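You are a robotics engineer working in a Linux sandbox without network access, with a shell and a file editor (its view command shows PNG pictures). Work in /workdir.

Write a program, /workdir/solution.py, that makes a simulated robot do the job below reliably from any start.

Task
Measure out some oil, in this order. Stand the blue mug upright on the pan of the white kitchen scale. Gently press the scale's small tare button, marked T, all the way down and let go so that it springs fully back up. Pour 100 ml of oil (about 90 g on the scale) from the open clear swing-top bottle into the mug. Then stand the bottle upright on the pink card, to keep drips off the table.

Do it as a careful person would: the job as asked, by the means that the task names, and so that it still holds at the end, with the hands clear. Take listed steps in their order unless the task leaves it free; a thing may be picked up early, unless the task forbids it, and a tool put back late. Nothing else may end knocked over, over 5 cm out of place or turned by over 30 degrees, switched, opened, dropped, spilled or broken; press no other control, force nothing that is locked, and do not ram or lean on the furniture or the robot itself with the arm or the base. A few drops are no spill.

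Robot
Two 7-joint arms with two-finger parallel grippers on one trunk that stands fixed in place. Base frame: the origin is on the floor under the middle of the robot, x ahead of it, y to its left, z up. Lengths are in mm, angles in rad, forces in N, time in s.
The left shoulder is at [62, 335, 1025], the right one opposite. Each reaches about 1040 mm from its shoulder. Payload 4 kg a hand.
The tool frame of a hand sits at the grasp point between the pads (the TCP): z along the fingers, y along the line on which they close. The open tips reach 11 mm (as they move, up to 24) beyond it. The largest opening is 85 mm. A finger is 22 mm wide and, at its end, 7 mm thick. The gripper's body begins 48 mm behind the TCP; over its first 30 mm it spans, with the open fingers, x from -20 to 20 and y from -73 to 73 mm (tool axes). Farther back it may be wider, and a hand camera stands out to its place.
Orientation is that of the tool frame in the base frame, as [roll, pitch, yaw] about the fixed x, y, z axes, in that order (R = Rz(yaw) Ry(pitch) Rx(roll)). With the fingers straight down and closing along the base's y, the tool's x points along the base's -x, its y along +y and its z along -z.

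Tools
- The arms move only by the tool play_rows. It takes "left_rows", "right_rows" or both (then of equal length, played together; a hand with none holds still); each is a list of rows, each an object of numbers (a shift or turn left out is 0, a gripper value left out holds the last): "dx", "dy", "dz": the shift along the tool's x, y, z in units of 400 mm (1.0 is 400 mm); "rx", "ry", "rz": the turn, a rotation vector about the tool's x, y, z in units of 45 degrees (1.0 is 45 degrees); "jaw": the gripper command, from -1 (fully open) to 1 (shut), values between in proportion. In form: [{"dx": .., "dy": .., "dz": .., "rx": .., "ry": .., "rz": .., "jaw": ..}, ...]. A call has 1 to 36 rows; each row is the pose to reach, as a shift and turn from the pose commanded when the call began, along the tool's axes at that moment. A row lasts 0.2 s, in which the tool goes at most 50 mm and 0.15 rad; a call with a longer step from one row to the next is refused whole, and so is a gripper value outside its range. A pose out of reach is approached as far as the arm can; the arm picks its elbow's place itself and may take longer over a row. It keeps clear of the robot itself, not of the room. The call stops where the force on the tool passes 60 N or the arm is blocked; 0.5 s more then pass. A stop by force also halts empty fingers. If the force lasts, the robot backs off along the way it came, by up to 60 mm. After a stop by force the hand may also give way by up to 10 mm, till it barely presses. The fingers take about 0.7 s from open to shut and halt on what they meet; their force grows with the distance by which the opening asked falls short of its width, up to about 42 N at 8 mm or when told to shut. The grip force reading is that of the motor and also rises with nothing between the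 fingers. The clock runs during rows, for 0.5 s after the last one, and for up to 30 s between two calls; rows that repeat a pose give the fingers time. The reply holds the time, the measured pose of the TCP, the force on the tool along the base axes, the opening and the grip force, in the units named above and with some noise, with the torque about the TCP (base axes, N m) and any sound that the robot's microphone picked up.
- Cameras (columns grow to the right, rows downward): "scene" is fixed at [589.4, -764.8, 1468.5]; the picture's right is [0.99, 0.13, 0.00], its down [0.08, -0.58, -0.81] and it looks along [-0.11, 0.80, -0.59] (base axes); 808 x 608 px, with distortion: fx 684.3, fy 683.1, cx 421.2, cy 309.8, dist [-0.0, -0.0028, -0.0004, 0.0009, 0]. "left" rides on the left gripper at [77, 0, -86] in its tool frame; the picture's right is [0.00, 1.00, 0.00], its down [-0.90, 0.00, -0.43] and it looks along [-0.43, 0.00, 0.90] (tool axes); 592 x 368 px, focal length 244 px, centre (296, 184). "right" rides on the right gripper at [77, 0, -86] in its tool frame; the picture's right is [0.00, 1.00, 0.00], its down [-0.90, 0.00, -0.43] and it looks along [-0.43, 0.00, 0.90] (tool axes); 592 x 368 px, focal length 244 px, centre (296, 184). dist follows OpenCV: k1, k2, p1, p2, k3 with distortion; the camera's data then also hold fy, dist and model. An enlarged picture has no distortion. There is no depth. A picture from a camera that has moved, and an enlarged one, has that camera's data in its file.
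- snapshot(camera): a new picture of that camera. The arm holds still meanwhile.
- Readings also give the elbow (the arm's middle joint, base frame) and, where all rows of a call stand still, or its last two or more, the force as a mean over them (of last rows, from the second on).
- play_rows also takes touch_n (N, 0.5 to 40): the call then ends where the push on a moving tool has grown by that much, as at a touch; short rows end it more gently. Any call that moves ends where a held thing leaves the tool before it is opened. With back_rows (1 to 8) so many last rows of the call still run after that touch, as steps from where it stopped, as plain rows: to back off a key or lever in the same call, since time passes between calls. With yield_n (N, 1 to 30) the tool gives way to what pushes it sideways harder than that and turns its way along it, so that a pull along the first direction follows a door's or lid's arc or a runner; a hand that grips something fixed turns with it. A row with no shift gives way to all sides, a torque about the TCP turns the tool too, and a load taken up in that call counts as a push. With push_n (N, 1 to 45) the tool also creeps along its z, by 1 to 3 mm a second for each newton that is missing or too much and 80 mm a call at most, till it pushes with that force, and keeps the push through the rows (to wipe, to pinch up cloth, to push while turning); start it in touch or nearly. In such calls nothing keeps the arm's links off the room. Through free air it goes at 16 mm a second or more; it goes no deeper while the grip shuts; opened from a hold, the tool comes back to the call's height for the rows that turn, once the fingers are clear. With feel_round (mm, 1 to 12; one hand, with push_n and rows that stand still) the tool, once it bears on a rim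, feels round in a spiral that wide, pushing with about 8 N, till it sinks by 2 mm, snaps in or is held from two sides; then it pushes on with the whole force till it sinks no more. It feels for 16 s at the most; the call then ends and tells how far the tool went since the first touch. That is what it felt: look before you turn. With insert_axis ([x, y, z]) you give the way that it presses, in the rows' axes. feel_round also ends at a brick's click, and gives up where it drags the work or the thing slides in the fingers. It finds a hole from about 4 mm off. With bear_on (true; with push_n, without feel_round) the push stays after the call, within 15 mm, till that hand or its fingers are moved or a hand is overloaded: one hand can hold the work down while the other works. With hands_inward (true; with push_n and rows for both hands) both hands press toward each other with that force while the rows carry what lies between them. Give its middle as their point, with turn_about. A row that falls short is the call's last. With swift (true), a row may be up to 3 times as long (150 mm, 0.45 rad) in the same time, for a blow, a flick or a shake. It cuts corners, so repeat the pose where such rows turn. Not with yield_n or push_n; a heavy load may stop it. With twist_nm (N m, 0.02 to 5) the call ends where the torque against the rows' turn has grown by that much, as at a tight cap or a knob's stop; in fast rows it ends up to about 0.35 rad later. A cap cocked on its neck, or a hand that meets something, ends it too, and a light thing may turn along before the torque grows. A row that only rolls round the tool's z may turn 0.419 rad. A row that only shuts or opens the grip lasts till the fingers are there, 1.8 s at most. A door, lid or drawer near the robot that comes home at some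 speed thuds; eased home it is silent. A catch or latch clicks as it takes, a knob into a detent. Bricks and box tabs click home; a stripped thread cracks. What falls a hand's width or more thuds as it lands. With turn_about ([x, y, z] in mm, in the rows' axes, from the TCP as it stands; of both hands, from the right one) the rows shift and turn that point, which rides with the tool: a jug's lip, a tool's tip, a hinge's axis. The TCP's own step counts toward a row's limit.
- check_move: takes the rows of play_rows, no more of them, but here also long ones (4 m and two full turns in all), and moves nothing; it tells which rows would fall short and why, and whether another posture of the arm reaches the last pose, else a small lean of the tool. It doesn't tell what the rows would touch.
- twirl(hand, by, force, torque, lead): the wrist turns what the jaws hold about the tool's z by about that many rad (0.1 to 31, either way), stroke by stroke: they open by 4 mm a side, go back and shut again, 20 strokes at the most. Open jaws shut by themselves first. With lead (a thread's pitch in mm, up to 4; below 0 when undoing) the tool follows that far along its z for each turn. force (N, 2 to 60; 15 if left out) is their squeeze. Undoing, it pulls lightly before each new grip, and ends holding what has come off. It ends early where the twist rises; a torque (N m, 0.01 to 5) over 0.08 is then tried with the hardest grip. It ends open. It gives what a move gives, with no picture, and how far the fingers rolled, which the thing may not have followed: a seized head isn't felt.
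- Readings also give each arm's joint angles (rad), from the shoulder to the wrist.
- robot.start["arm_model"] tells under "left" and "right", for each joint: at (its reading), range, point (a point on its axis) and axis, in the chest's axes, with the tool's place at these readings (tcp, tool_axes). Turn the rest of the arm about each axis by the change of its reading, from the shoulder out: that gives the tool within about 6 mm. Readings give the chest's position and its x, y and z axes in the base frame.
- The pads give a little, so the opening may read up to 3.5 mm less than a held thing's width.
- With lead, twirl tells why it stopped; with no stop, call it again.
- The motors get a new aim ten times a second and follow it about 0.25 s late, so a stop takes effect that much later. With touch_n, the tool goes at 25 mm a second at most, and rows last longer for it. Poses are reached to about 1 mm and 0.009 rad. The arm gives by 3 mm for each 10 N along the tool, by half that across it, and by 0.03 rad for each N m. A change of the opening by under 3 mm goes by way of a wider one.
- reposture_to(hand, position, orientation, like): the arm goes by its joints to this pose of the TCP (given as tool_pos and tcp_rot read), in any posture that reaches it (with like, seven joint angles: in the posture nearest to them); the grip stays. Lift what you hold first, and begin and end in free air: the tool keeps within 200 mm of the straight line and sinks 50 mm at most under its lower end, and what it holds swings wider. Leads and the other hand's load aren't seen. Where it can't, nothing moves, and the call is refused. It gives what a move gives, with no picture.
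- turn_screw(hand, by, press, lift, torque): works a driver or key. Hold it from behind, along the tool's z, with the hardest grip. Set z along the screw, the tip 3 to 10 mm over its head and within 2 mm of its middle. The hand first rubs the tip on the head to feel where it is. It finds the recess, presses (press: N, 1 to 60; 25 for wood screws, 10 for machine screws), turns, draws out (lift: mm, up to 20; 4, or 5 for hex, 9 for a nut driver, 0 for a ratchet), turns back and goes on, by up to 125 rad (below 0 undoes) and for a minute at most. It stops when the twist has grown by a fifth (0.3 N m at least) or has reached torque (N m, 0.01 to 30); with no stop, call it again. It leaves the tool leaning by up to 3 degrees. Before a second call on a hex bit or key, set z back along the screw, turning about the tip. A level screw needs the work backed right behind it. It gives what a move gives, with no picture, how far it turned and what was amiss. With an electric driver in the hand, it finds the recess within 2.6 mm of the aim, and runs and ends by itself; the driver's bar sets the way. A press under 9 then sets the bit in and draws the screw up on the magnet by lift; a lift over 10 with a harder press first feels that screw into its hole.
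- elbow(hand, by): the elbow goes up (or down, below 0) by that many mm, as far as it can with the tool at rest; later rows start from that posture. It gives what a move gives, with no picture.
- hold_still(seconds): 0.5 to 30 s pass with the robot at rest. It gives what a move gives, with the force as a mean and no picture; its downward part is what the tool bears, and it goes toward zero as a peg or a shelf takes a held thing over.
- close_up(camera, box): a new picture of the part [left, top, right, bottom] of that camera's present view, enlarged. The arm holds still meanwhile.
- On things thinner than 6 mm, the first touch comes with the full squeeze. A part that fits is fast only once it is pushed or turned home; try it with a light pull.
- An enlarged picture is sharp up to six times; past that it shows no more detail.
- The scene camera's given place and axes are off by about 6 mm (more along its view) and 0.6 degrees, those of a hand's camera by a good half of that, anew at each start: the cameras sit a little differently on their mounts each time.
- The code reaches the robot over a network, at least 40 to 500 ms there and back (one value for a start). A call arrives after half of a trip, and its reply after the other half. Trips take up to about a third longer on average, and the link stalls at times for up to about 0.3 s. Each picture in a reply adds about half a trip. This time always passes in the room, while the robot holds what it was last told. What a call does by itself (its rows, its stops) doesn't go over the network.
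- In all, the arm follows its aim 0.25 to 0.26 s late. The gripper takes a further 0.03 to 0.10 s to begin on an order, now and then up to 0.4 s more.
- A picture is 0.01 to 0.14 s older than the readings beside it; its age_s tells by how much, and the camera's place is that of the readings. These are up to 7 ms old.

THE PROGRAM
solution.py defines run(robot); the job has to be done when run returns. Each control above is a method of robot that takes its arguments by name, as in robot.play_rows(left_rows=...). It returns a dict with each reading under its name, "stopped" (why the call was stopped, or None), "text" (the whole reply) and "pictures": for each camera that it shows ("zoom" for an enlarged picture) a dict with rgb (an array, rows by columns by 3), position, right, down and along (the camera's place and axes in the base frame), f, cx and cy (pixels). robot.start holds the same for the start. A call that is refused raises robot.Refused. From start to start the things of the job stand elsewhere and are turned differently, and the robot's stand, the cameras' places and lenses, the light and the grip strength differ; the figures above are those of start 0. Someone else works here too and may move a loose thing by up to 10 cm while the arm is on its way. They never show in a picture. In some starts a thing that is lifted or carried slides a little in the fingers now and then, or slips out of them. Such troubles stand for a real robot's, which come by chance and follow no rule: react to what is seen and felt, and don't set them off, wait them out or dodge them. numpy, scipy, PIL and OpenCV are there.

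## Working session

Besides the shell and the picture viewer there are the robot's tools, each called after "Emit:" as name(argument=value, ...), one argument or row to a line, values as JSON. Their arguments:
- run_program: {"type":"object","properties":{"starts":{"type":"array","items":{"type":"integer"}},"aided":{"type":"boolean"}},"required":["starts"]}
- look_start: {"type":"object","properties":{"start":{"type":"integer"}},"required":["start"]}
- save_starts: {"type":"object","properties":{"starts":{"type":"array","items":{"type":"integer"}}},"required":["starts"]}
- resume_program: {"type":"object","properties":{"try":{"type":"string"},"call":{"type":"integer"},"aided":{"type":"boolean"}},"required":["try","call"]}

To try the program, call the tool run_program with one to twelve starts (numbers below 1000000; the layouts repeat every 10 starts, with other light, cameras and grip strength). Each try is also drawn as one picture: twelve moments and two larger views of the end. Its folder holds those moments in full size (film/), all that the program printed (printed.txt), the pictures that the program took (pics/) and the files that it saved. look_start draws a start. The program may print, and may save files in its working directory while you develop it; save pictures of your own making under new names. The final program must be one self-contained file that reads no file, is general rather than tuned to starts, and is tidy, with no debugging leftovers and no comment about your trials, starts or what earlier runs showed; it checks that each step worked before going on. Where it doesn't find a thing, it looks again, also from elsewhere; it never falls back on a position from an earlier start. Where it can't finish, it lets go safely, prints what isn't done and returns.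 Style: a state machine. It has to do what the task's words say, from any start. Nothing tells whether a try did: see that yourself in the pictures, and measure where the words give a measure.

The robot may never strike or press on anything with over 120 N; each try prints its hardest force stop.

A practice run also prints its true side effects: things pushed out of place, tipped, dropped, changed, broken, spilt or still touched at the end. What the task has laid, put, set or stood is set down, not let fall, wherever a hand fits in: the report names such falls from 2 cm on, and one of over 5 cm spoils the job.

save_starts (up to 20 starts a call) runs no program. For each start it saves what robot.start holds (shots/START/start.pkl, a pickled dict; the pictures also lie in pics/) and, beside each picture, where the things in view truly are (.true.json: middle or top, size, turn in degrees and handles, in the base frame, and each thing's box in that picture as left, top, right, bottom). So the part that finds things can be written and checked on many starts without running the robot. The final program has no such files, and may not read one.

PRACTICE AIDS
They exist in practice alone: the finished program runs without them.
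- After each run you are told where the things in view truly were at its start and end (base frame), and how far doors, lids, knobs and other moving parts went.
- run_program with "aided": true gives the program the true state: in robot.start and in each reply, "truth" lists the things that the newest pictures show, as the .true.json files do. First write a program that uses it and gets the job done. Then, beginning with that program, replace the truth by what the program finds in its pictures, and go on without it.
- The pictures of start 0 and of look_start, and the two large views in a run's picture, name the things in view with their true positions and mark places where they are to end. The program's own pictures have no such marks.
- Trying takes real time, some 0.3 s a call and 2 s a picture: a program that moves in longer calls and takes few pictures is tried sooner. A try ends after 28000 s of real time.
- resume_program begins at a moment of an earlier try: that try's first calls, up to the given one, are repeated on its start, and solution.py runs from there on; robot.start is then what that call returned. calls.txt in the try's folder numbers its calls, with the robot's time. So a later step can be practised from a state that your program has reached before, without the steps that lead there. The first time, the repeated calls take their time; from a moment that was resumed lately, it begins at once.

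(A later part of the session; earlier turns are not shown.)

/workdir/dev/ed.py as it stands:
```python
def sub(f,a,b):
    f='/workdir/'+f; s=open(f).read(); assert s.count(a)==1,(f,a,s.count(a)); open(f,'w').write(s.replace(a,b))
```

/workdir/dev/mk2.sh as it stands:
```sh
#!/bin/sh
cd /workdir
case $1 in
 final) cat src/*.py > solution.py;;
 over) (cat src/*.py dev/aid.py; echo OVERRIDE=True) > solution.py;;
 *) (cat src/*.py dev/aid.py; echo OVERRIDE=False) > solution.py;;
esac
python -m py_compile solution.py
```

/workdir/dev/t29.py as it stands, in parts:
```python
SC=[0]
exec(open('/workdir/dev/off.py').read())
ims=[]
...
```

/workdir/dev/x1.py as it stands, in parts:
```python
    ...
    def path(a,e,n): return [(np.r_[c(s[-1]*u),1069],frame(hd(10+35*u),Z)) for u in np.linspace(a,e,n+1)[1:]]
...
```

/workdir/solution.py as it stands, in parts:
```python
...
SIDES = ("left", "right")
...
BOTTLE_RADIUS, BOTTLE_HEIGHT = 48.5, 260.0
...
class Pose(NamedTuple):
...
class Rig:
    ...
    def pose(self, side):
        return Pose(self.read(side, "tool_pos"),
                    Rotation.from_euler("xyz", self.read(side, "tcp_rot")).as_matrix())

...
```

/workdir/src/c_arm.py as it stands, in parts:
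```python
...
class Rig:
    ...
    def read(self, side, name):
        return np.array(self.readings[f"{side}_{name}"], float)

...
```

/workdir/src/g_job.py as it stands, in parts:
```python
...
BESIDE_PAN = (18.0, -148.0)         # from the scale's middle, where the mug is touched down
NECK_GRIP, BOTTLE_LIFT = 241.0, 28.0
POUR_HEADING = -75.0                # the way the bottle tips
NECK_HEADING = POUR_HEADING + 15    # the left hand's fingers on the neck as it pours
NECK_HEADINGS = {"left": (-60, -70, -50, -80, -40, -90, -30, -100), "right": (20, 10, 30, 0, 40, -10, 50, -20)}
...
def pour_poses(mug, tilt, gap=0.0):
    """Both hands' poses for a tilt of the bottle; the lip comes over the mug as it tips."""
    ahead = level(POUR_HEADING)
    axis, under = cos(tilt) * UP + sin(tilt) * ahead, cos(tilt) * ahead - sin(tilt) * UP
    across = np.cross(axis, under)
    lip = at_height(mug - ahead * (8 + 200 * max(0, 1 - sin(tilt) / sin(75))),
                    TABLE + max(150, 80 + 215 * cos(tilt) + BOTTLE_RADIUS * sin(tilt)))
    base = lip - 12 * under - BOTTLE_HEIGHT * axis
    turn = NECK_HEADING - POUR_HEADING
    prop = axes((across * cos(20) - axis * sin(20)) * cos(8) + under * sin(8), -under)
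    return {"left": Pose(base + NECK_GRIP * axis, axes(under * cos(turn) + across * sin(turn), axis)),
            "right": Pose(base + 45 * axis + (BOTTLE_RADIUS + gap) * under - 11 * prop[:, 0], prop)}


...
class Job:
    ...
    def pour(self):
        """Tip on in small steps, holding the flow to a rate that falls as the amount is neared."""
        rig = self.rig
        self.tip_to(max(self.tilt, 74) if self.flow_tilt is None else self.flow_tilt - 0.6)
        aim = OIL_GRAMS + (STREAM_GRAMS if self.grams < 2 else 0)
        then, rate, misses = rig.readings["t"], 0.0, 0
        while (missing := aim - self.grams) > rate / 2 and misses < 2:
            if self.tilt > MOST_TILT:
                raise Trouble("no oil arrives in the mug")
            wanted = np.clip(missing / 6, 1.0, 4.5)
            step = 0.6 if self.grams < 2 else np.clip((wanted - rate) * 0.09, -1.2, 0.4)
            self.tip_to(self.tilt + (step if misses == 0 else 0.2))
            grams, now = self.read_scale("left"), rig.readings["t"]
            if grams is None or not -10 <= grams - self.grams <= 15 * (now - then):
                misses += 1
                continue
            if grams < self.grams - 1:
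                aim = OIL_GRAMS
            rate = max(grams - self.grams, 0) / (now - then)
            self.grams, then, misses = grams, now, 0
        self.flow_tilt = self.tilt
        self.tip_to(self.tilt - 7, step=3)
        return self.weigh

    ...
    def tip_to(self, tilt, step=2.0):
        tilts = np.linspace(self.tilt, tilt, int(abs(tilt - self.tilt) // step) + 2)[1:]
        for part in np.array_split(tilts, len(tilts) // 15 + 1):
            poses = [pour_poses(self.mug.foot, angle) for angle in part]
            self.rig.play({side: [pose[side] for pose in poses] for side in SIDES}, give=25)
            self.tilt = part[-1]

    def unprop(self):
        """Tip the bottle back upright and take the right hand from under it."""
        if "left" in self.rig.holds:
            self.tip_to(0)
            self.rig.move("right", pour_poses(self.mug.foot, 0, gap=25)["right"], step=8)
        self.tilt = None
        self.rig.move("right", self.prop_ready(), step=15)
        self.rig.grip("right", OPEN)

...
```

```bash
cd /workdir && cat src/f_clear*; cat dev/aid.py; cat dev/sh.sh; cat dev/ed.py
```

```text
# ---------------------------------------------------------------- keeping clear

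# The open hand and its wrist as balls: x, y, z in the tool's axes, and the radius.
HAND = np.array([(x, side * y, z, radius) for side in (-1, 1) for x, y, z, radius in [
    (0, 46, 0, 12), (0, 50, -30, 15), (0, 54, -62, 23), (82, 25, -100, 22)]] + [
    (0, 0, -85, 40), (-32, 0, -103, 25), (0, 0, -135, 42), (0, 0, -190, 48), (0, 0, -250, 50), (0, 0, -310, 55)])


def behind(view, grid, step, things):
    """The part of a grid on the table that upright things, each (foot, radius, height), hide."""
    mask = np.zeros(grid.shape[:2], np.uint8)
    for foot, radius, height in things:
        for point in np.linspace(foot, foot + UP * height, 16):
            spread = (view.position[2] - TABLE) / (view.position[2] - point[2])
            middle = (view.position + (point - view.position) * spread - grid[0, 0]) / step
            cv2.circle(mask, middle[:2].astype(int).tolist(), int(radius * spread / step), 1, -1)
    return mask > 0


def raised_points(near, far, left_out):
    """Points above the table, from two pictures taken at one height, one behind the other."""
    step = 2.0
    grid = flat_grid(at_height(near.position, TABLE) + (350, 0, 0), (560, 560), step)
    images = [view.sample(view.rgb, grid) for view in (near, far)]
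    seen = [np.isfinite(image[..., 0]) for image in images]
    both = seen[0] & seen[1]
    images[1] *= np.median(images[0][both] / (images[1][both] + 1), 0)
    matcher = cv2.StereoSGBM_create(minDisparity=-8, numDisparities=112, blockSize=3, P1=300, P2=1500,
                                    disp12MaxDiff=1, uniquenessRatio=10, speckleWindowSize=30, speckleRange=1)
    shift = matcher.compute(*[np.nan_to_num(image).clip(0, 255).astype(np.uint8) for image in images]) / 16
    partner = np.clip(np.arange(shift.shape[1]) - shift.round().astype(int), 0, shift.shape[1] - 1)
    inner = [ndimage.binary_erosion(mask, iterations=4) & ~behind(view, grid, step, left_out)
             for view, mask in zip((near, far), seen)]
    plain = np.nan_to_num(near.sample(np.maximum(near.pink, near.white), grid)) > 0.5
    good = (shift > 0) & inner[0] & np.take_along_axis(inner[1], partner, 1)
    good &= ~ndimage.binary_opening(plain, iterations=6)        # nothing to match on a plain patch
    share = shift[good] * step / (shift[good] * step + np.linalg.norm(near.position - far.position))
    return grid[good] + (near.position - grid[good]) * share[:, None]


class Clutter:
    """What else stands on the table, as columns of points."""

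    CELL, CORNER, SHAPE, LOWEST = 5.0, np.array([200.0, -800.0]), (220, 320), TABLE + 45

    def __init__(self, sweeps, mug, bottle):
        left_out = [(mug.foot, HANDLE_REACH + 10, MUG_HEIGHT), (bottle, BOTTLE_RADIUS + 12, BOTTLE_HEIGHT - 45),
                    (bottle, 38, BOTTLE_HEIGHT + 5)]
        maps = []
        for far, near in itertools.chain(*map(itertools.pairwise, sweeps)):
            points = raised_points(near, far, left_out)
            cells = ((points[:, :2] - self.CORNER) // self.CELL).astype(int)
            inside = ((cells >= 0) & (cells < self.SHAPE)).all(1)
            maps.append(np.zeros(self.SHAPE))
            np.maximum.at(maps[-1], tuple(cells[inside].T), points[inside, 2])
        heights = np.sort(maps, 0)[-2]                          # two pairs have to agree
        patches, _ = ndimage.label(ndimage.binary_dilation(heights > self.LOWEST))
        tall = (heights > self.LOWEST) & (np.bincount(patches.ravel())[patches] > 12)
        places = self.CORNER + (np.moveaxis(np.indices(self.SHAPE), 0, -1) + 0.5) * self.CELL
        green = overhead(itertools.chain(*sweeps), lambda view: view.green, np.insert(places, 2, TABLE + 15, -1))
        herbs = ndimage.binary_dilation(ndimage.binary_opening(green > 0.5))    # too low to show by height
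        self.tops = np.dstack([places, np.maximum(heights, self.LOWEST)])[tall | herbs]
        columns = (self.tops[:, None] - UP * np.arange(0, 400, 12)[:, None]).reshape(-1, 3)
        self.solid = cKDTree(columns[columns[:, 2] > TABLE])

    def path_room(self, poses):
        return self.hand_room(*map(np.array, zip(*poses))).min()

    def hand_room(self, positions, turns):
        """For each position and orientation of a hand, how far it is from the clutter."""
        balls = positions[:, None] + HAND[:, :3] @ np.swapaxes(turns, 1, 2)
        return (self.solid.query(balls, distance_upper_bound=150)[0] - HAND[:, 3]).min(1).clip(max=60)

    def body_room(self, feet, radius, fence):
        """How far an upright body at each foot is from the clutter and a fence of further points."""
        return cKDTree(np.vstack([self.tops, *fence])[:, :2]).query(feet[..., :2])[0] - radius

    def widest_way(self, begin, goal, radius, fence=()):
        """Poses that carry an upright body at one height from pose to pose, well clear of things."""
        step = 8.0
        half = np.abs(goal.p - begin.p)[:2] / 2 + (300, 100)
        points = flat_grid(at_height((begin.p + goal.p) / 2, begin.p[2]), half, step).reshape(-1, 3)

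        def distances(where):
            return [np.linalg.norm((where - end.p)[:, :2], axis=1) for end in (begin, goal)]

        def turns(where):
            gone, left = distances(where)
            return begin.R @ Rotation.from_rotvec(np.outer(gone / (gone + left + 1e-6), begin.turn_to(goal))).as_matrix()

        room = np.minimum(self.body_room(points, radius, fence), self.hand_room(points, turns(points)) + 10)
        cost = 1 + np.exp((24 - room) / 7)
        pairs = cKDTree(points).query_pairs(2.3 * step, output_type="ndarray").T
        lengths = np.linalg.norm(points[pairs[0]] - points[pairs[1]], axis=1)
        graph = sparse.csr_matrix((lengths * cost[pairs].mean(0), pairs), (len(points),) * 2)
        first, node = np.argmin(distances(points), axis=1)
        before = dijkstra(graph, directed=False, indices=first, return_predecessors=True)[1]
        way = [at_height(goal.p, begin.p[2])] * 3
        while node != first:
            way.append(points[node])
            node = before[node]
        way = ndimage.uniform_filter1d([begin.p] * 2 + way[::-1], 3, axis=0, mode="nearest")
        poses = [begin, *map(Pose, way, turns(way)), goal]
        return [pose for a, b in itertools.pairwise(poses) for pose in a.line_to(b)]


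def scale_fence(scale):
    """The scale, and a line from it to the table's edge, since there is no way past on that side."""
    return [flat_grid(scale.middle, np.array(SCALE_SIZE) / 2, 10.0, scale.heading).reshape(-1, 3),
            scale.middle - np.arange(0, 600, 10)[:, None] * level(scale.heading)]



# ======== dev harness
import json, time
np.set_printoptions(precision=1,suppress=True,linewidth=200)
T={}; LOG=[]; RIG=[]; TR=open('trace.txt','w'); SC=[0]
_s=search
def search(*a):
    r=_s(*a); SC[0]=r[1]; return r
_call=Rig.call
def call(self,name,**k):
    if not RIG: RIG.append(self)
    r=_call(self,name,**k)
    for t in r.get('truth',[]) or []: T[t['name']]=t
    if r.get('stopped') and 'as much as' not in r['stopped']: print('   stop:',r['stopped'][:250])
    if 'left_tool_pos' in r: TR.write(f"{r['t']} {name} "+' | '.join(f"{s} p{self.read(s,'tool_pos')} F{np.array(r.get(s+'_mean force',r[s+'_ft_force']))} M{r[s+'_wrist_torque']} w{r[s+'_width']} g{r[s+'_grip_force']} q{self.read(s,'joint angles')}" for s in SIDES if name!='play_rows' or s+'_rows' in k)+(' '+str(r.get('sound') or ''))+(f" B{T['swing-top bottle']['foot_top_z'][0]},{T['swing-top bottle']['tilt']}" if 'swing-top bottle' in T else '')+(f" U{T['mug']['foot_top_z'][0]},{T['mug']['tilt']}" if 'mug' in T else '')+'\n'); TR.flush()
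    if name in ('snapshot','close_up'):
        LOG.append({'cam':k['camera'],'kind':name,'truth':{n:T.get(n) for n in ('mug','swing-top bottle','order card','kitchen scale pan')}}); json.dump(LOG,open('log.json','w'))
    return r
Rig.call=call
def tmug():
    m=T['mug']; return Mug(at_height(np.array(m['centre'])-19*level(m['yaw']),m['foot_top_z'][0]),m['yaw'])
_fm,_fb,_fc,_fs=find_mug,find_bottle,find_card,find_scale
def find_mug(views,around,reach):
    m=_fm(views,around,reach)
    if 'mug' not in T: print('   mug',m); return m
    t=tmug(); print('   mug',len(views),None if m is None else ((m.foot-t.foot),round(wrapped(m.handle-t.handle))),round(SC[0],2),'true',t.foot,t.handle)
    if OVERRIDE: return t if abs(t.foot[2]-around[2])<5 and apart(t.foot,around)<reach[0]*1.5 else None
    return m
def find_bottle(views,around,reach,g):
    m=_fb(views,around,reach,g)
    if 'swing-top bottle' not in T: print('   bottle',m); return m
    t=at_height(T['swing-top bottle']['centre'],TABLE); print('   bottle',len(views),None if m is None else m-t,round(SC[0],2),'true',t,T['swing-top bottle']['tilt'])
    return t if OVERRIDE else m
def find_card(views,around,reach,b):
    m=_fc(views,around,reach,b)
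    if 'order card' not in T: print('   card',m); return m
    t=at_height(T['order card']['centre'],TABLE); print('   card',len(views),None if m is None else m-t,'true',t)
    return t if OVERRIDE else m
def find_scale(views,around,reach):
    m=_fs(views,around,reach)
    if 'kitchen scale pan' not in T: print('   scale',m); return m
    t=Scale(at_height(T['kitchen scale pan']['top'],PAN_TOP)-[18,0,0],0.0); print('   scale',len(views),None if m is None else (m.middle-t.middle,round(m.heading,1)),'true',t.middle)
    return t if OVERRIDE and m is None else m
_ci=Calibration.__init__
def ci(self,v): _ci(self,v); print('   cal',self.shift,self.gain)
Calibration.__init__=ci
def wrap(name):
    f=getattr(Job,name)
    def g(self,*a,**k):
        if name in STATES: print(f"[{self.rig.readings['t']}] {name}")
        r=f(self,*a,**k)
        if name=='read_scale': print(f"   t={self.rig.readings['t']} tilt {self.tilt and round(self.tilt,2)} reads {r}")
        if name.startswith('choose'): print('   ',name,[round(heading_of(x.R[:,2])) if isinstance(x,Pose) else x for x in ([r] if isinstance(r,Pose) else r)])
        if name=='lower': print('    slid',round(r,1))
        if 0 and name in('set_down','grasp'): print('   ',name,a[0],self.rig.pose(a[0]).p,self.rig.read(a[0],'width'),self.rig.read(a[0],'joint angles'))
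        return r
    g.__name__=name; setattr(Job,name,g)
STATES='survey take_mug bring_mug place_mug tare take_bottle hand_over bring_bottle prop_bottle weigh pour right_bottle place_bottle let_go'.split()
for n in STATES+'read_scale choose_mug_grasp choose_neck_grasp choose_place set_down grasp lower'.split(): wrap(n)
_best=best_of
def best_of(options,name):
    o=list(options); print('    merits',np.round([x[0] for x in o],2).tolist()); return _best(o,name)

_run=run
def run(robot):
    import io,contextlib,sys
    buf=open('out.txt','w')
    with contextlib.redirect_stdout(buf): _run(robot)
    buf.close()
    for l in open('out.txt'):
        if l.startswith(('Trouble','Done','Not done','   stop')): print(l.rstrip())
#!/bin/sh
# compact view of out.txt
for r in "$@"; do echo "== $r"; sed -E 's/ +t=[0-9.]+ tilt ([0-9.]+|None) reads /@\1:/; s/array//g; s/np\.(int|float)64//g; s/  +/ /g' runs/$r/out.txt | tr '\n' ' ' | sed -E 's/ @/@/g; s/(@[0-9.]+:0){3,}/@..0/g; s/\[([0-9]+)\.[0-9]\] /\n[\1] /g'; echo; done
def sub(f,a,b):
    f='/workdir/'+f; s=open(f).read(); assert s.count(a)==1,(f,a,s.count(a)); open(f,'w').write(s.replace(a,b))
```

```bash
cd /workdir && for r in runs/020_* runs/021_* runs/022_* runs/023_*; do [ -f $r/out.txt ] && { echo "== $r"; awk '/\] pour/{p=1} /right_bottle/{p=0} p' $r/out.txt | grep -E "reads|\] " | sed -E 's/ +t=([0-9.]+) tilt ([0-9.]+|None) reads / \2:/; s/\[([0-9.]+)\] /|/' | tr -d '\n' | sed -E 's/( [0-9.]+:0){3,}/ ..0/g'; echo; }; done
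```

```text
== runs/020_start50
|pour ..0 84.8:2 85.04:5 85.18:11 85.09:16 85.05:19 85.2:22 85.36:23 85.68:27 85.76:31 85.83:34 85.97:39 85.97:43 86.01:47 86.09:50 86.25:54 86.29:57 86.45:61 86.5:64 86.66:68 86.69:72 86.69:76 86.63:80 86.48:83 86.4:85 86.36:86 86.4:88 86.31:89 86.31:90 86.31:92 86.24:93 86.24:93 86.33:95|weigh 79.33:92 79.33:92
== runs/020_start51
|pour ..0 87.2:6 87.27:13 87.28:18 87.42:22 87.6:25 87.84:31 87.9:36 88.04:42 88.11:50 88.09:56 88.18:60 88.36:63 88.6:66 88.84:75 88.62:81 88.5:87 88.27:91 88.14:93 88.12:93 88.21:89 88.53:90 88.56:93 88.49:95|weigh 81.49:97 81.49:97
== runs/020_start54
|pour ..0 87.8:3 87.9:7 87.95:14 87.65:18 87.66:22 87.66:25 87.77:27 87.99:30 88.1:33 88.2:37 88.21:40 88.31:42 88.52:45 88.62:48 88.73:52 88.77:57 88.68:60 88.78:63 88.89:66 88.99:69 89.07:73 89.02:77 88.88:80 88.79:82 88.77:83 88.83:85 88.77:86 88.8:87 88.8:88 88.79:89 88.78:90 88.77:92 88.66:92 88.75:93 88.74:94|weigh 81.74:91 81.74:91
== runs/020_start56
|pour ..0 80.6:None ..0 83.8:None 84.0:0 84.6:None 84.8:None|weigh 77.8:0 77.8:0|pour 84.8:0 85.4:0 86.0:6 85.91:13 85.75:19 85.66:23 85.74:25 85.96:28 86.12:30 86.38:33 86.54:38 86.53:42 86.58:46 86.62:50 86.7:54 86.81:57 86.94:62 86.97:67 86.93:None 87.13:None|weigh 80.13:75 80.13:75|pour 86.81:None 87.01:77 87.18:78 87.33:81 87.26:84 87.16:87 87.04:90 86.86:91 86.87:None 87.07:92 87.12:93 87.13:94|weigh 80.13:96 80.13:96
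== runs/020_start57
|pour ..0 87.8:13 87.3:26 86.87:32 86.89:33 87.23:35 87.5:37 87.76:44 87.68:50 87.7:55 87.76:59 87.91:62 88.11:64 88.37:67 88.57:73 88.5:79 88.31:84 88.11:88 87.93:89 87.95:90 87.97:87 88.28:88 88.31:90 88.27:91 88.29:93 88.25:95|weigh 81.25:96 81.25:96
== runs/020_start58
|pour ..0 87.2:3 87.45:8 87.6:12 87.79:19 87.8:27 87.75:34 87.79:39 87.91:44 88.05:47 88.29:51 88.48:58 88.52:63 88.64:68 88.77:71 88.94:75 89.02:81 88.87:86 88.73:90 88.59:92 88.58:94|weigh 81.58:91 81.58:91
== runs/021_start52
|pour ..0 86.0:6 85.99:14 85.79:20 85.78:23 85.98:25 86.24:28 86.43:34 86.39:41 86.27:45 86.4:50 86.46:53 86.64:55 86.89:58 87.09:63 87.15:68 87.18:72 87.19:77 87.08:81 86.99:85 86.81:86 86.84:88 86.78:89 86.8:91 86.76:92 86.77:89 86.86:89 86.95:90|weigh 79.95:91 79.95:91
== runs/021_start53

== runs/021_start55
|pour ..0 87.2:6 87.06:14 86.67:19 86.57:20 86.87:22 87.09:23 87.4:25 87.58:27 87.8:31 87.81:36 87.65:41 87.55:45 87.56:48 87.66:51 87.77:53 87.99:56 88.1:59 88.2:63 88.21:67 88.2:71 88.13:74 88.11:77 88.05:78 88.18:79 88.29:81 88.27:81 88.45:82 88.5:84 88.44:85 88.47:87 88.36:88 88.35:90 88.24:91 88.23:92 88.22:93|weigh 81.22:90 81.22:90
== runs/021_start57
|pour ..0 88.4:3 88.6:12 88.42:18 88.41:23 88.47:27 88.62:31 88.77:34 88.97:36 89.23:39 89.44:45 89.43:52 89.35:59 89.31:64 89.39:78 88.65:88 88.1:93|weigh 81.1:91 81.1:91
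== runs/021_start59
|pour ..0 86.0:2 86.24:8 86.16:15 85.99:19 86.07:23 86.17:26 86.33:28 86.57:29 86.89:32 87.05:39 86.93:46 86.77:52 86.68:56 86.76:59 86.92:60 87.24:62 87.48:66 87.59:72 87.41:78 87.15:82 87.01:84 86.98:85 87.02:86 87.04:87 87.05:88 87.06:89 87.07:90 87.08:91 87.09:87 87.18:88 87.19:88 87.28:89 87.29:90|weigh 80.29:92 80.29:92
== runs/022_start53

== runs/023_start60
|pour ..0 87.2:2 87.42:5 87.53:8 87.63:14 87.44:19 87.39:22 87.46:25 87.6:27 87.82:29 88.03:31 88.23:36 88.14:41 88.04:45 88.05:49 88.05:52 88.19:56 88.19:58 88.4:61 88.5:63 88.71:66 88.81:71 88.69:76 88.45:78 88.47:81 88.35:83 88.3:84 88.34:84 88.47:81 88.61:82 88.64:83 88.64:84 88.63:85 88.62:86 88.61:87 88.6:91|weigh 81.6:98 81.6:98
== runs/023_start61
|pour ..0 86.0:2 86.3:7 86.44:12 86.59:16 86.77:20 86.95:27 86.97:33 87.05:44 86.84:57 86.51:66 86.41:68 86.67:71 86.85:74 86.96:78 86.96:81 86.97:84 86.95:87 86.87:89 86.85:92 86.77:94|weigh 79.77:92 79.77:92
== runs/023_start63
|pour ..0 86.0:8 85.75:14 85.62:19 85.61:23 85.69:26 85.85:28 86.07:30 86.31:32 86.56:40 86.24:45 86.24:50 86.23:54 86.31:58 86.36:60 86.6:62 86.84:64 87.06:68 87.11:74 86.91:78 86.8:82 86.61:85 86.48:86 86.51:87 86.51:88 86.51:89 86.52:90 86.53:91 86.54:92 86.55:93|weigh 79.55:90 79.55:90
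== runs/023_start64
|pour ..0 87.2:3 87.45:8 87.59:12 87.77:21 87.67:27 87.75:33 87.82:35 88.12:38 88.36:44 88.42:50 88.49:55 88.61:59 88.79:65 88.86:70 88.91:76 88.84:81 88.74:85 88.64:87 88.62:88 88.65:90 88.63:91 88.66:93|weigh 81.66:90 81.66:90
== runs/023_start66
|pour ..0 83.6:2 83.8:5 83.94:11 83.74:15 83.75:19 83.75:21 83.96:24 84.06:26 84.24:29 84.38:33 84.38:37 84.39:40 84.49:42 84.7:44 84.9:46 85.11:51 85.01:55 85.02:59 85.02:63 85.03:65 85.23:68 85.27:71 85.33:73 85.43:76 85.35:77 85.49:79 85.5:80 85.59:81 85.67:83 85.64:86 85.45:89 85.24:92|weigh 78.24:89 78.24:89
== runs/023_start68
|pour ..0 87.8:3 87.98:11 87.83:16 87.89:21 87.95:24 88.15:27 88.33:30 88.55:34 88.7:38 88.83:42 88.93:50 88.78:55 88.84:59 88.97:63 89.1:66 89.28:69 89.43:71 89.62:77 89.45:82 89.24:87 88.98:89 88.93:90 88.95:92 88.9:93|weigh 81.9:90 81.9:90
```

```bash
cd /workdir && grep -n "reads" runs/023_start60/out.txt | tail -16; awk '$1>0' runs/023_start60/trace.txt | awk -v a=$(grep "reads" runs/023_start60/out.txt | tail -14 | head -1 | sed -E 's/.*t=([0-9.]+).*/\1/') '$1>=a && $1<=a+32' | grep play_rows | sed -E 's/ q\[[^]]*\]//g; s/ +/ /g' | cut -c1-260
```

```text
78:   t=272.5 tilt 88.69 reads 76
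79:   t=273.4 tilt 88.45 reads 78
80:   t=274.3 tilt 88.47 reads 81
81:   t=275.2 tilt 88.35 reads 83
82:   t=276.1 tilt 88.3 reads 84
83:   t=277.0 tilt 88.34 reads 84
84:   t=277.9 tilt 88.47 reads 81
85:   t=278.9 tilt 88.61 reads 82
86:   t=279.8 tilt 88.64 reads 83
87:   t=280.7 tilt 88.64 reads 84
88:   t=281.6 tilt 88.63 reads 85
89:   t=282.5 tilt 88.62 reads 86
90:   t=283.4 tilt 88.61 reads 87
91:   t=284.4 tilt 88.6 reads 91
93:   t=287.9 tilt 81.6 reads 98
94:   t=290.1 tilt 81.6 reads 98
274.3 play_rows left p[608.9 122.7 964.8] F[-1.3 2.6 -5.2] M[-0.19, 0.11, 0.02] w33.7 g32.0 | right p[559.4 308.9 888.6] F[ 1.5 -1.7 -8.5] M[0.17, -0.08, 0.04] w0.2 g24.9 B891.0,84 U818.0,0
275.2 play_rows left p[609. 122.8 964.8] F[-1.4 3.2 -3.5] M[-0.14, 0.08, 0.05] w33.7 g31.6 | right p[559.7 309. 888.6] F[ 1.4 -3.5 -7.5] M[0.13, -0.09, 0.07] w0.2 g24.4 B891.0,84 U818.0,0
276.1 play_rows left p[608.6 123.4 965. ] F[-0.7 3.9 -2.5] M[-0.14, 0.17, 0.11] w33.7 g31.8 | right p[558.6 309.2 887.1] F[ 1.2 -2.8 -8.6] M[0.18, -0.06, 0.07] w0.2 g24.8 B889.0,84 U818.0,0
277.0 play_rows left p[608.9 123.4 965.3] F[-1.4 3.1 -3.6] M[-0.1, 0.15, 0.07] w33.7 g31.7 | right p[559. 309.2 887.5] F[ 1.5 -1.9 -8.3] M[0.15, -0.09, 0.07] w0.2 g24.2 B889.0,84 U818.0,0
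277.9 play_rows left p[609.4 123.3 965.2] F[-0.6 2.8 -3.4] M[-0.14, 0.11, 0.11] w33.7 g31.1 | right p[559.6 309.3 888.6] F[ 1.5 -2.1 -7.7] M[0.15, -0.08, 0.01] w0.2 g25.0 B891.0,84 U818.0,0
278.9 play_rows left p[609.6 123.5 965.7] F[-0.4 2.6 -2.8] M[-0.08, 0.17, 0.05] w33.7 g31.6 | right p[559.9 310. 889.5] F[ 1.8 -2.6 -9. ] M[0.16, -0.08, 0.04] w0.2 g24.8 B892.0,84 U818.0,0
279.8 play_rows left p[609.3 123.6 965.5] F[-0.9 2. -3.6] M[-0.06, 0.21, 0.08] w33.7 g31.3 | right p[559.4 310.1 889.5] F[ 2.1 -1.8 -8.2] M[0.17, -0.05, 0.07] w0.2 g24.9 B892.0,84 U818.0,0
280.7 play_rows left p[609.3 123.6 965.5] F[-1.6 2.3 -3.5] M[-0.07, 0.15, 0.09] w33.7 g31.4 | right p[559.4 310.1 889.6] F[ 1.4 -2.8 -8.3] M[0.15, -0.09, 0.07] w0.2 g24.8 B892.0,84 U818.0,0
281.6 play_rows left p[609.3 123.4 965.5] F[-1.1 2.1 -2.7] M[-0.03, 0.18, 0.11] w33.7 g31.4 | right p[559.4 309.8 889.5] F[ 1.4 -2. -8.1] M[0.19, -0.05, 0.03] w0.2 g24.3 B892.0,84 U818.0,0
282.5 play_rows left p[609.4 123.4 965.5] F[-1.3 2.8 -2.5] M[-0.1, 0.19, 0.13] w33.7 g31.5 | right p[559.4 309.8 889.6] F[ 1.1 -2.9 -8.7] M[0.17, -0.1, 0.08] w0.2 g25.1 B892.0,84 U818.0,0
283.4 play_rows left p[609.5 124.2 966.5] F[-0.5 2.3 -3.1] M[0.08, 0.21, 0.01] w33.7 g31.4 | right p[559.4 311. 892.2] F[ 0.6 -1.9 -9.3] M[0.15, -0.08, 0.05] w0.2 g24.6 B895.0,85 U818.0,0
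284.4 play_rows left p[610.2 124.4 965.8] F[-0.1 -0.1 -2. ] M[0.05, 0.17, 0.01] w34.6 g31.2 | right p[559.6 311.9 893.7] F[ 0.5 -0.1 -10.1] M[0.14, -0.1, 0.05] w0.2 g24.9 B897.0,85 U818.0,0
285.7 play_rows left p[609.5 126.2 972.7] F[-0.5 -0.4 -2.6] M[-0.2, 0.1, 0.05] w34.6 g31.8 | right p[561.3 304.1 878. ] F[ 0.8 -0.2 -9.2] M[0.11, -0.14, 0.03] w0.2 g24.6 B876.0,79 U818.0,0
293.8 play_rows left p[ 600.2 161.6 1047.4] F[-0.6 3.1 -3.6] M[-0.04, 0.04, -0.16] w34.6 g31.7 | right p[569.3 276.1 877.8] F[ 0.3 -3.6 -8.7] M[0.14, -0.12, 0.07] w0.2 g24.2 B857.0,51 U818.0,0
297.2 play_rows left p[ 584. 233.6 1083.9] F[ 0. 4.2 -6.4] M[0.0, 0.01, -0.11] w34.6 g31.0 | right p[575.8 259.3 882.4] F[ 1.2 -4.7 -5.7] M[0.17, -0.06, 0.07] w0.2 g24.7 B843.0,24 U818.0,0
300.4 play_rows left p[ 560.8 310.8 1076. ] F[ 0.5 0.7 -12.1] M[0.0, -0.04, -0.02] w34.1 g31.6 | right p[575.6 253.3 880.9] F[-1. 0.7 -0.4] M[-0.01, 0.01, 0.0] w0.2 g24.7 B834.0,0 U818.0,0
301.9 play_rows right p[581.4 228.5 880.2] F[ 0.1 0.3 -0.4] M[-0.01, 0.01, -0.01] w0.2 g25.1 B834.0,0 U818.0,0
304.7 play_rows right p[479. 217.2 975.7] F[-0.5 -0.2 -0.2] M[0.05, 0.02, -0.02] w0.2 g24.0 B834.0,0 U818.0,0
306.1 play_rows right p[479.6 217.5 975.5] F[0. 0.3 0. ] M[-0.01, -0.01, 0.01] w85.1 g0.0 B834.0,0 U818.0,0
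```

```bash
cd /workdir && cat > dev/pz.py <<'E'
import sys,re,numpy as np
sys.path.insert(0,'/workdir')
import types
src=''.join(open(f'/workdir/src/{n}').read() for n in sorted(__import__('os').listdir('/workdir/src')) if n.endswith('.py'))
S=types.ModuleType('S'); exec(src,S.__dict__)
for r in sys.argv[1:]:
    out=open(f'/workdir/runs/{r}/out.txt').read()
    reads=[(float(a),float(b),c) for a,b,c in re.findall(r't=([0-9.]+) tilt ([0-9.]+) reads (\w+)',out)]
    tr=[]
    for l in open(f'/workdir/runs/{r}/trace.txt'):
        if ' play_rows ' in l and 'left p' in l and 'right p' in l:
            t=float(l.split()[0]); ps=[np.array(x.split(),float) for x in re.findall(r'p\[([^\]]*)\]',l)]
            tr.append((t,ps))
    print('==',r); row=[]
    for t,tilt,g in reads:
        if g in('0','None'): continue
        tt,ps=min(tr,key=lambda x:abs(x[0]-t))
        if abs(tt-t)>0.7: continue
        P=S.pour_poses(np.array([0,0,818.]),tilt)
        row.append(f"{tilt:.2f}:{g}(L{ps[0][2]-P['left'].p[2]:.1f},R{ps[1][2]-P['right'].p[2]:.1f})")
    print(' '.join(row))
E
python dev/pz.py 023_start60 023_start61 021_start57 023_start63 023_start66 020_start51
```

```text
== 023_start60
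87.20:2(L3.7,R-9.3) 87.42:5(L3.3,R-10.0) 87.53:8(L3.1,R-8.8) 87.63:14(L3.3,R-9.3) 87.44:19(L2.9,R-9.8) 87.39:22(L3.0,R-9.6) 87.46:25(L3.0,R-9.6) 87.60:27(L2.7,R-10.2) 87.82:29(L2.7,R-9.9) 88.03:31(L2.5,R-9.4) 88.23:36(L3.2,R-8.9) 88.14:41(L3.0,R-9.0) 88.04:45(L3.2,R-8.6) 88.05:49(L3.2,R-8.6) 88.05:52(L3.2,R-8.6) 88.19:56(L3.1,R-9.1) 88.19:58(L3.1,R-9.1) 88.40:61(L3.1,R-9.2) 88.50:63(L3.3,R-9.2) 88.71:66(L3.3,R-8.4) 88.81:71(L3.3,R-8.6) 88.69:76(L3.4,R-8.3) 88.45:78(L3.1,R-8.2) 88.47:81(L3.3,R-8.3) 88.35:83(L3.4,R-7.9) 88.30:84(L3.6,R-9.2) 88.34:84(L3.9,R-8.9) 88.47:81(L3.7,R-8.3) 88.61:82(L4.2,R-7.9) 88.64:83(L4.0,R-8.0) 88.64:84(L4.0,R-7.9) 88.63:85(L4.0,R-8.0) 88.62:86(L4.0,R-7.9) 88.61:87(L5.0,R-5.2) 88.60:91(L4.3,R-3.7)
== 023_start61
86.00:2(L1.0,R-9.3) 86.30:7(L0.9,R-10.4) 86.44:12(L1.6,R-9.0) 86.59:16(L1.4,R-9.7) 86.77:20(L1.2,R-9.6) 86.95:27(L0.8,R-10.2) 86.97:33(L2.1,R-9.5) 87.05:44(L3.0,R-4.6) 86.84:57(L3.3,R-3.9) 86.51:66(L2.7,R-4.8) 86.41:68(L2.7,R-4.4) 86.67:71(L2.7,R-4.9) 86.85:74(L2.7,R-4.6) 86.96:78(L2.9,R-4.9) 86.96:81(L3.0,R-4.4) 86.97:84(L2.9,R-4.5) 86.95:87(L2.6,R-4.4) 86.87:89(L2.2,R-4.3) 86.85:92(L2.5,R-4.1) 86.77:94(L2.5,R-3.8)
== 021_start57
88.40:3(L3.2,R-10.4) 88.60:12(L3.0,R-10.7) 88.42:18(L2.8,R-9.9) 88.41:23(L2.6,R-10.1) 88.47:27(L2.9,R-10.1) 88.62:31(L2.9,R-10.4) 88.77:34(L3.4,R-9.8) 88.97:36(L3.4,R-10.3) 89.23:39(L3.6,R-9.3) 89.44:45(L4.2,R-8.8) 89.43:52(L4.0,R-9.1) 89.35:59(L4.2,R-8.0) 89.31:64(L4.3,R-7.8) 89.39:78(L4.8,R-3.3) 88.65:88(L5.1,R-2.9) 88.10:93(L4.0,R-3.9)
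== 023_start63
86.00:8(L3.8,R-9.3) 85.75:14(L4.1,R-7.8) 85.62:19(L3.2,R-8.6) 85.61:23(L3.5,R-8.1) 85.69:26(L3.4,R-8.7) 85.85:28(L3.3,R-9.3) 86.07:30(L3.2,R-9.4) 86.31:32(L3.5,R-7.5) 86.56:40(L3.7,R-8.4) 86.24:45(L3.1,R-7.7) 86.24:50(L3.6,R-7.2) 86.23:54(L3.5,R-7.4) 86.31:58(L3.5,R-7.7) 86.36:60(L3.9,R-7.7) 86.60:62(L3.8,R-7.5) 86.84:64(L3.8,R-7.9) 87.06:68(L3.6,R-7.6) 87.11:74(L4.2,R-7.5) 86.91:78(L4.0,R-6.8) 86.80:82(L3.9,R-7.0) 86.61:85(L4.3,R-6.7) 86.48:86(L3.8,R-7.0) 86.51:87(L4.1,R-6.9) 86.51:88(L3.8,R-7.2) 86.51:89(L4.3,R-6.8) 86.52:90(L4.2,R-7.0) 86.53:91(L3.8,R-7.2) 86.54:92(L3.6,R-7.0) 86.55:93(L3.5,R-7.1)
== 023_start66
83.60:2(L2.2,R-3.3) 83.80:5(L1.9,R-3.1) 83.94:11(L2.3,R-3.2) 83.74:15(L1.5,R-3.3) 83.75:19(L1.4,R-3.4) 83.75:21(L1.4,R-3.4) 83.96:24(L1.7,R-3.6) 84.06:26(L2.0,R-3.8) 84.24:29(L1.5,R-3.2) 84.38:33(L1.6,R-3.7) 84.38:37(L1.5,R-3.7) 84.39:40(L1.5,R-3.8) 84.49:42(L2.3,R-3.6) 84.70:44(L2.6,R-3.2) 84.90:46(L1.6,R-3.2) 85.11:51(L1.8,R-4.0) 85.01:55(L1.8,R-3.7) 85.02:59(L1.7,R-3.8) 85.02:63(L1.8,R-3.8) 85.03:65(L1.8,R-3.8) 85.23:68(L2.0,R-3.5) 85.27:71(L1.7,R-3.9) 85.33:73(L1.8,R-4.2) 85.43:76(L2.2,R-3.8) 85.35:77(L2.1,R-3.5) 85.49:79(L2.1,R-4.0) 85.50:80(L2.1,R-4.0) 85.59:81(L2.1,R-4.4) 85.67:83(L1.8,R-3.4) 85.64:86(L1.8,R-3.5) 85.45:89(L1.8,R-3.0) 85.24:92(L2.2,R-2.8)
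== 020_start51
87.20:6(L3.0,R-11.5) 87.27:13(L2.9,R-12.0) 87.28:18(L3.0,R-11.9) 87.42:22(L3.3,R-11.4) 87.60:25(L3.1,R-11.4) 87.84:31(L3.0,R-12.4) 87.90:36(L3.3,R-12.0) 88.04:42(L3.1,R-11.7) 88.11:50(L3.1,R-11.4) 88.09:56(L3.1,R-11.4) 88.18:60(L3.6,R-11.5) 88.36:63(L3.8,R-11.7) 88.60:66(L3.7,R-10.1) 88.84:75(L3.3,R-10.9) 88.62:81(L3.7,R-9.8) 88.50:87(L3.5,R-9.7) 88.27:91(L4.6,R-9.9) 88.14:93(L4.1,R-9.8) 88.12:93(L4.0,R-9.7) 88.21:89(L3.7,R-10.1) 88.53:90(L3.0,R-10.0) 88.56:93(L3.0,R-10.0) 88.49:95(L3.2,R-9.9)
```

```bash
cd /workdir && cat > tmp/e.py <<'E'
import sys; sys.path.insert(0,'/workdir/dev')
from ed import sub
g='src/g_job.py'
sub(g,"NECK_GRIP, BOTTLE_LIFT = 241.0, 28.0\n","NECK_GRIP, BOTTLE_LIFT = 241.0, 28.0\nPROP_AT = 45.0                      # from the bottle's base, where the right hand props it\n")
sub(g,"Pose(base + 45 * axis + (BOTTLE_RADIUS + gap)","Pose(base + PROP_AT * axis + (BOTTLE_RADIUS + gap)")
sub(g,"            self.tip_to(self.tilt + (step if misses == 0 else 0.2))\n","            self.tip_by(step if misses == 0 else 0.2)\n")
sub(g,"""    def unprop(self):
""",'''    def tip_by(self, step):
        """Tip by a small step. The arms sag and may catch up with a jerk; that much is taken back."""
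        def sag():
            left, right = (self.rig.told[side].p[2] - self.rig.pose(side).p[2] for side in SIDES)
            return np.degrees((right - left) / (NECK_GRIP - PROP_AT))

        before = sag()
        self.tip_to(self.tilt + step)
        if (jerk := before - sag()) > 0.4:
            self.tip_to(self.tilt - jerk)

    def unprop(self):
''')
E
python tmp/e.py && sh dev/mk2.sh own && awk 'length>120{print FILENAME": "FNR": "length}' src/*.py; python -m pyflakes solution.py 2>&1 | head
```

```text
src/f_clear.py: 89: 121
src/g_job.py: 390: 121
python3.13: No module named pyflakes
```

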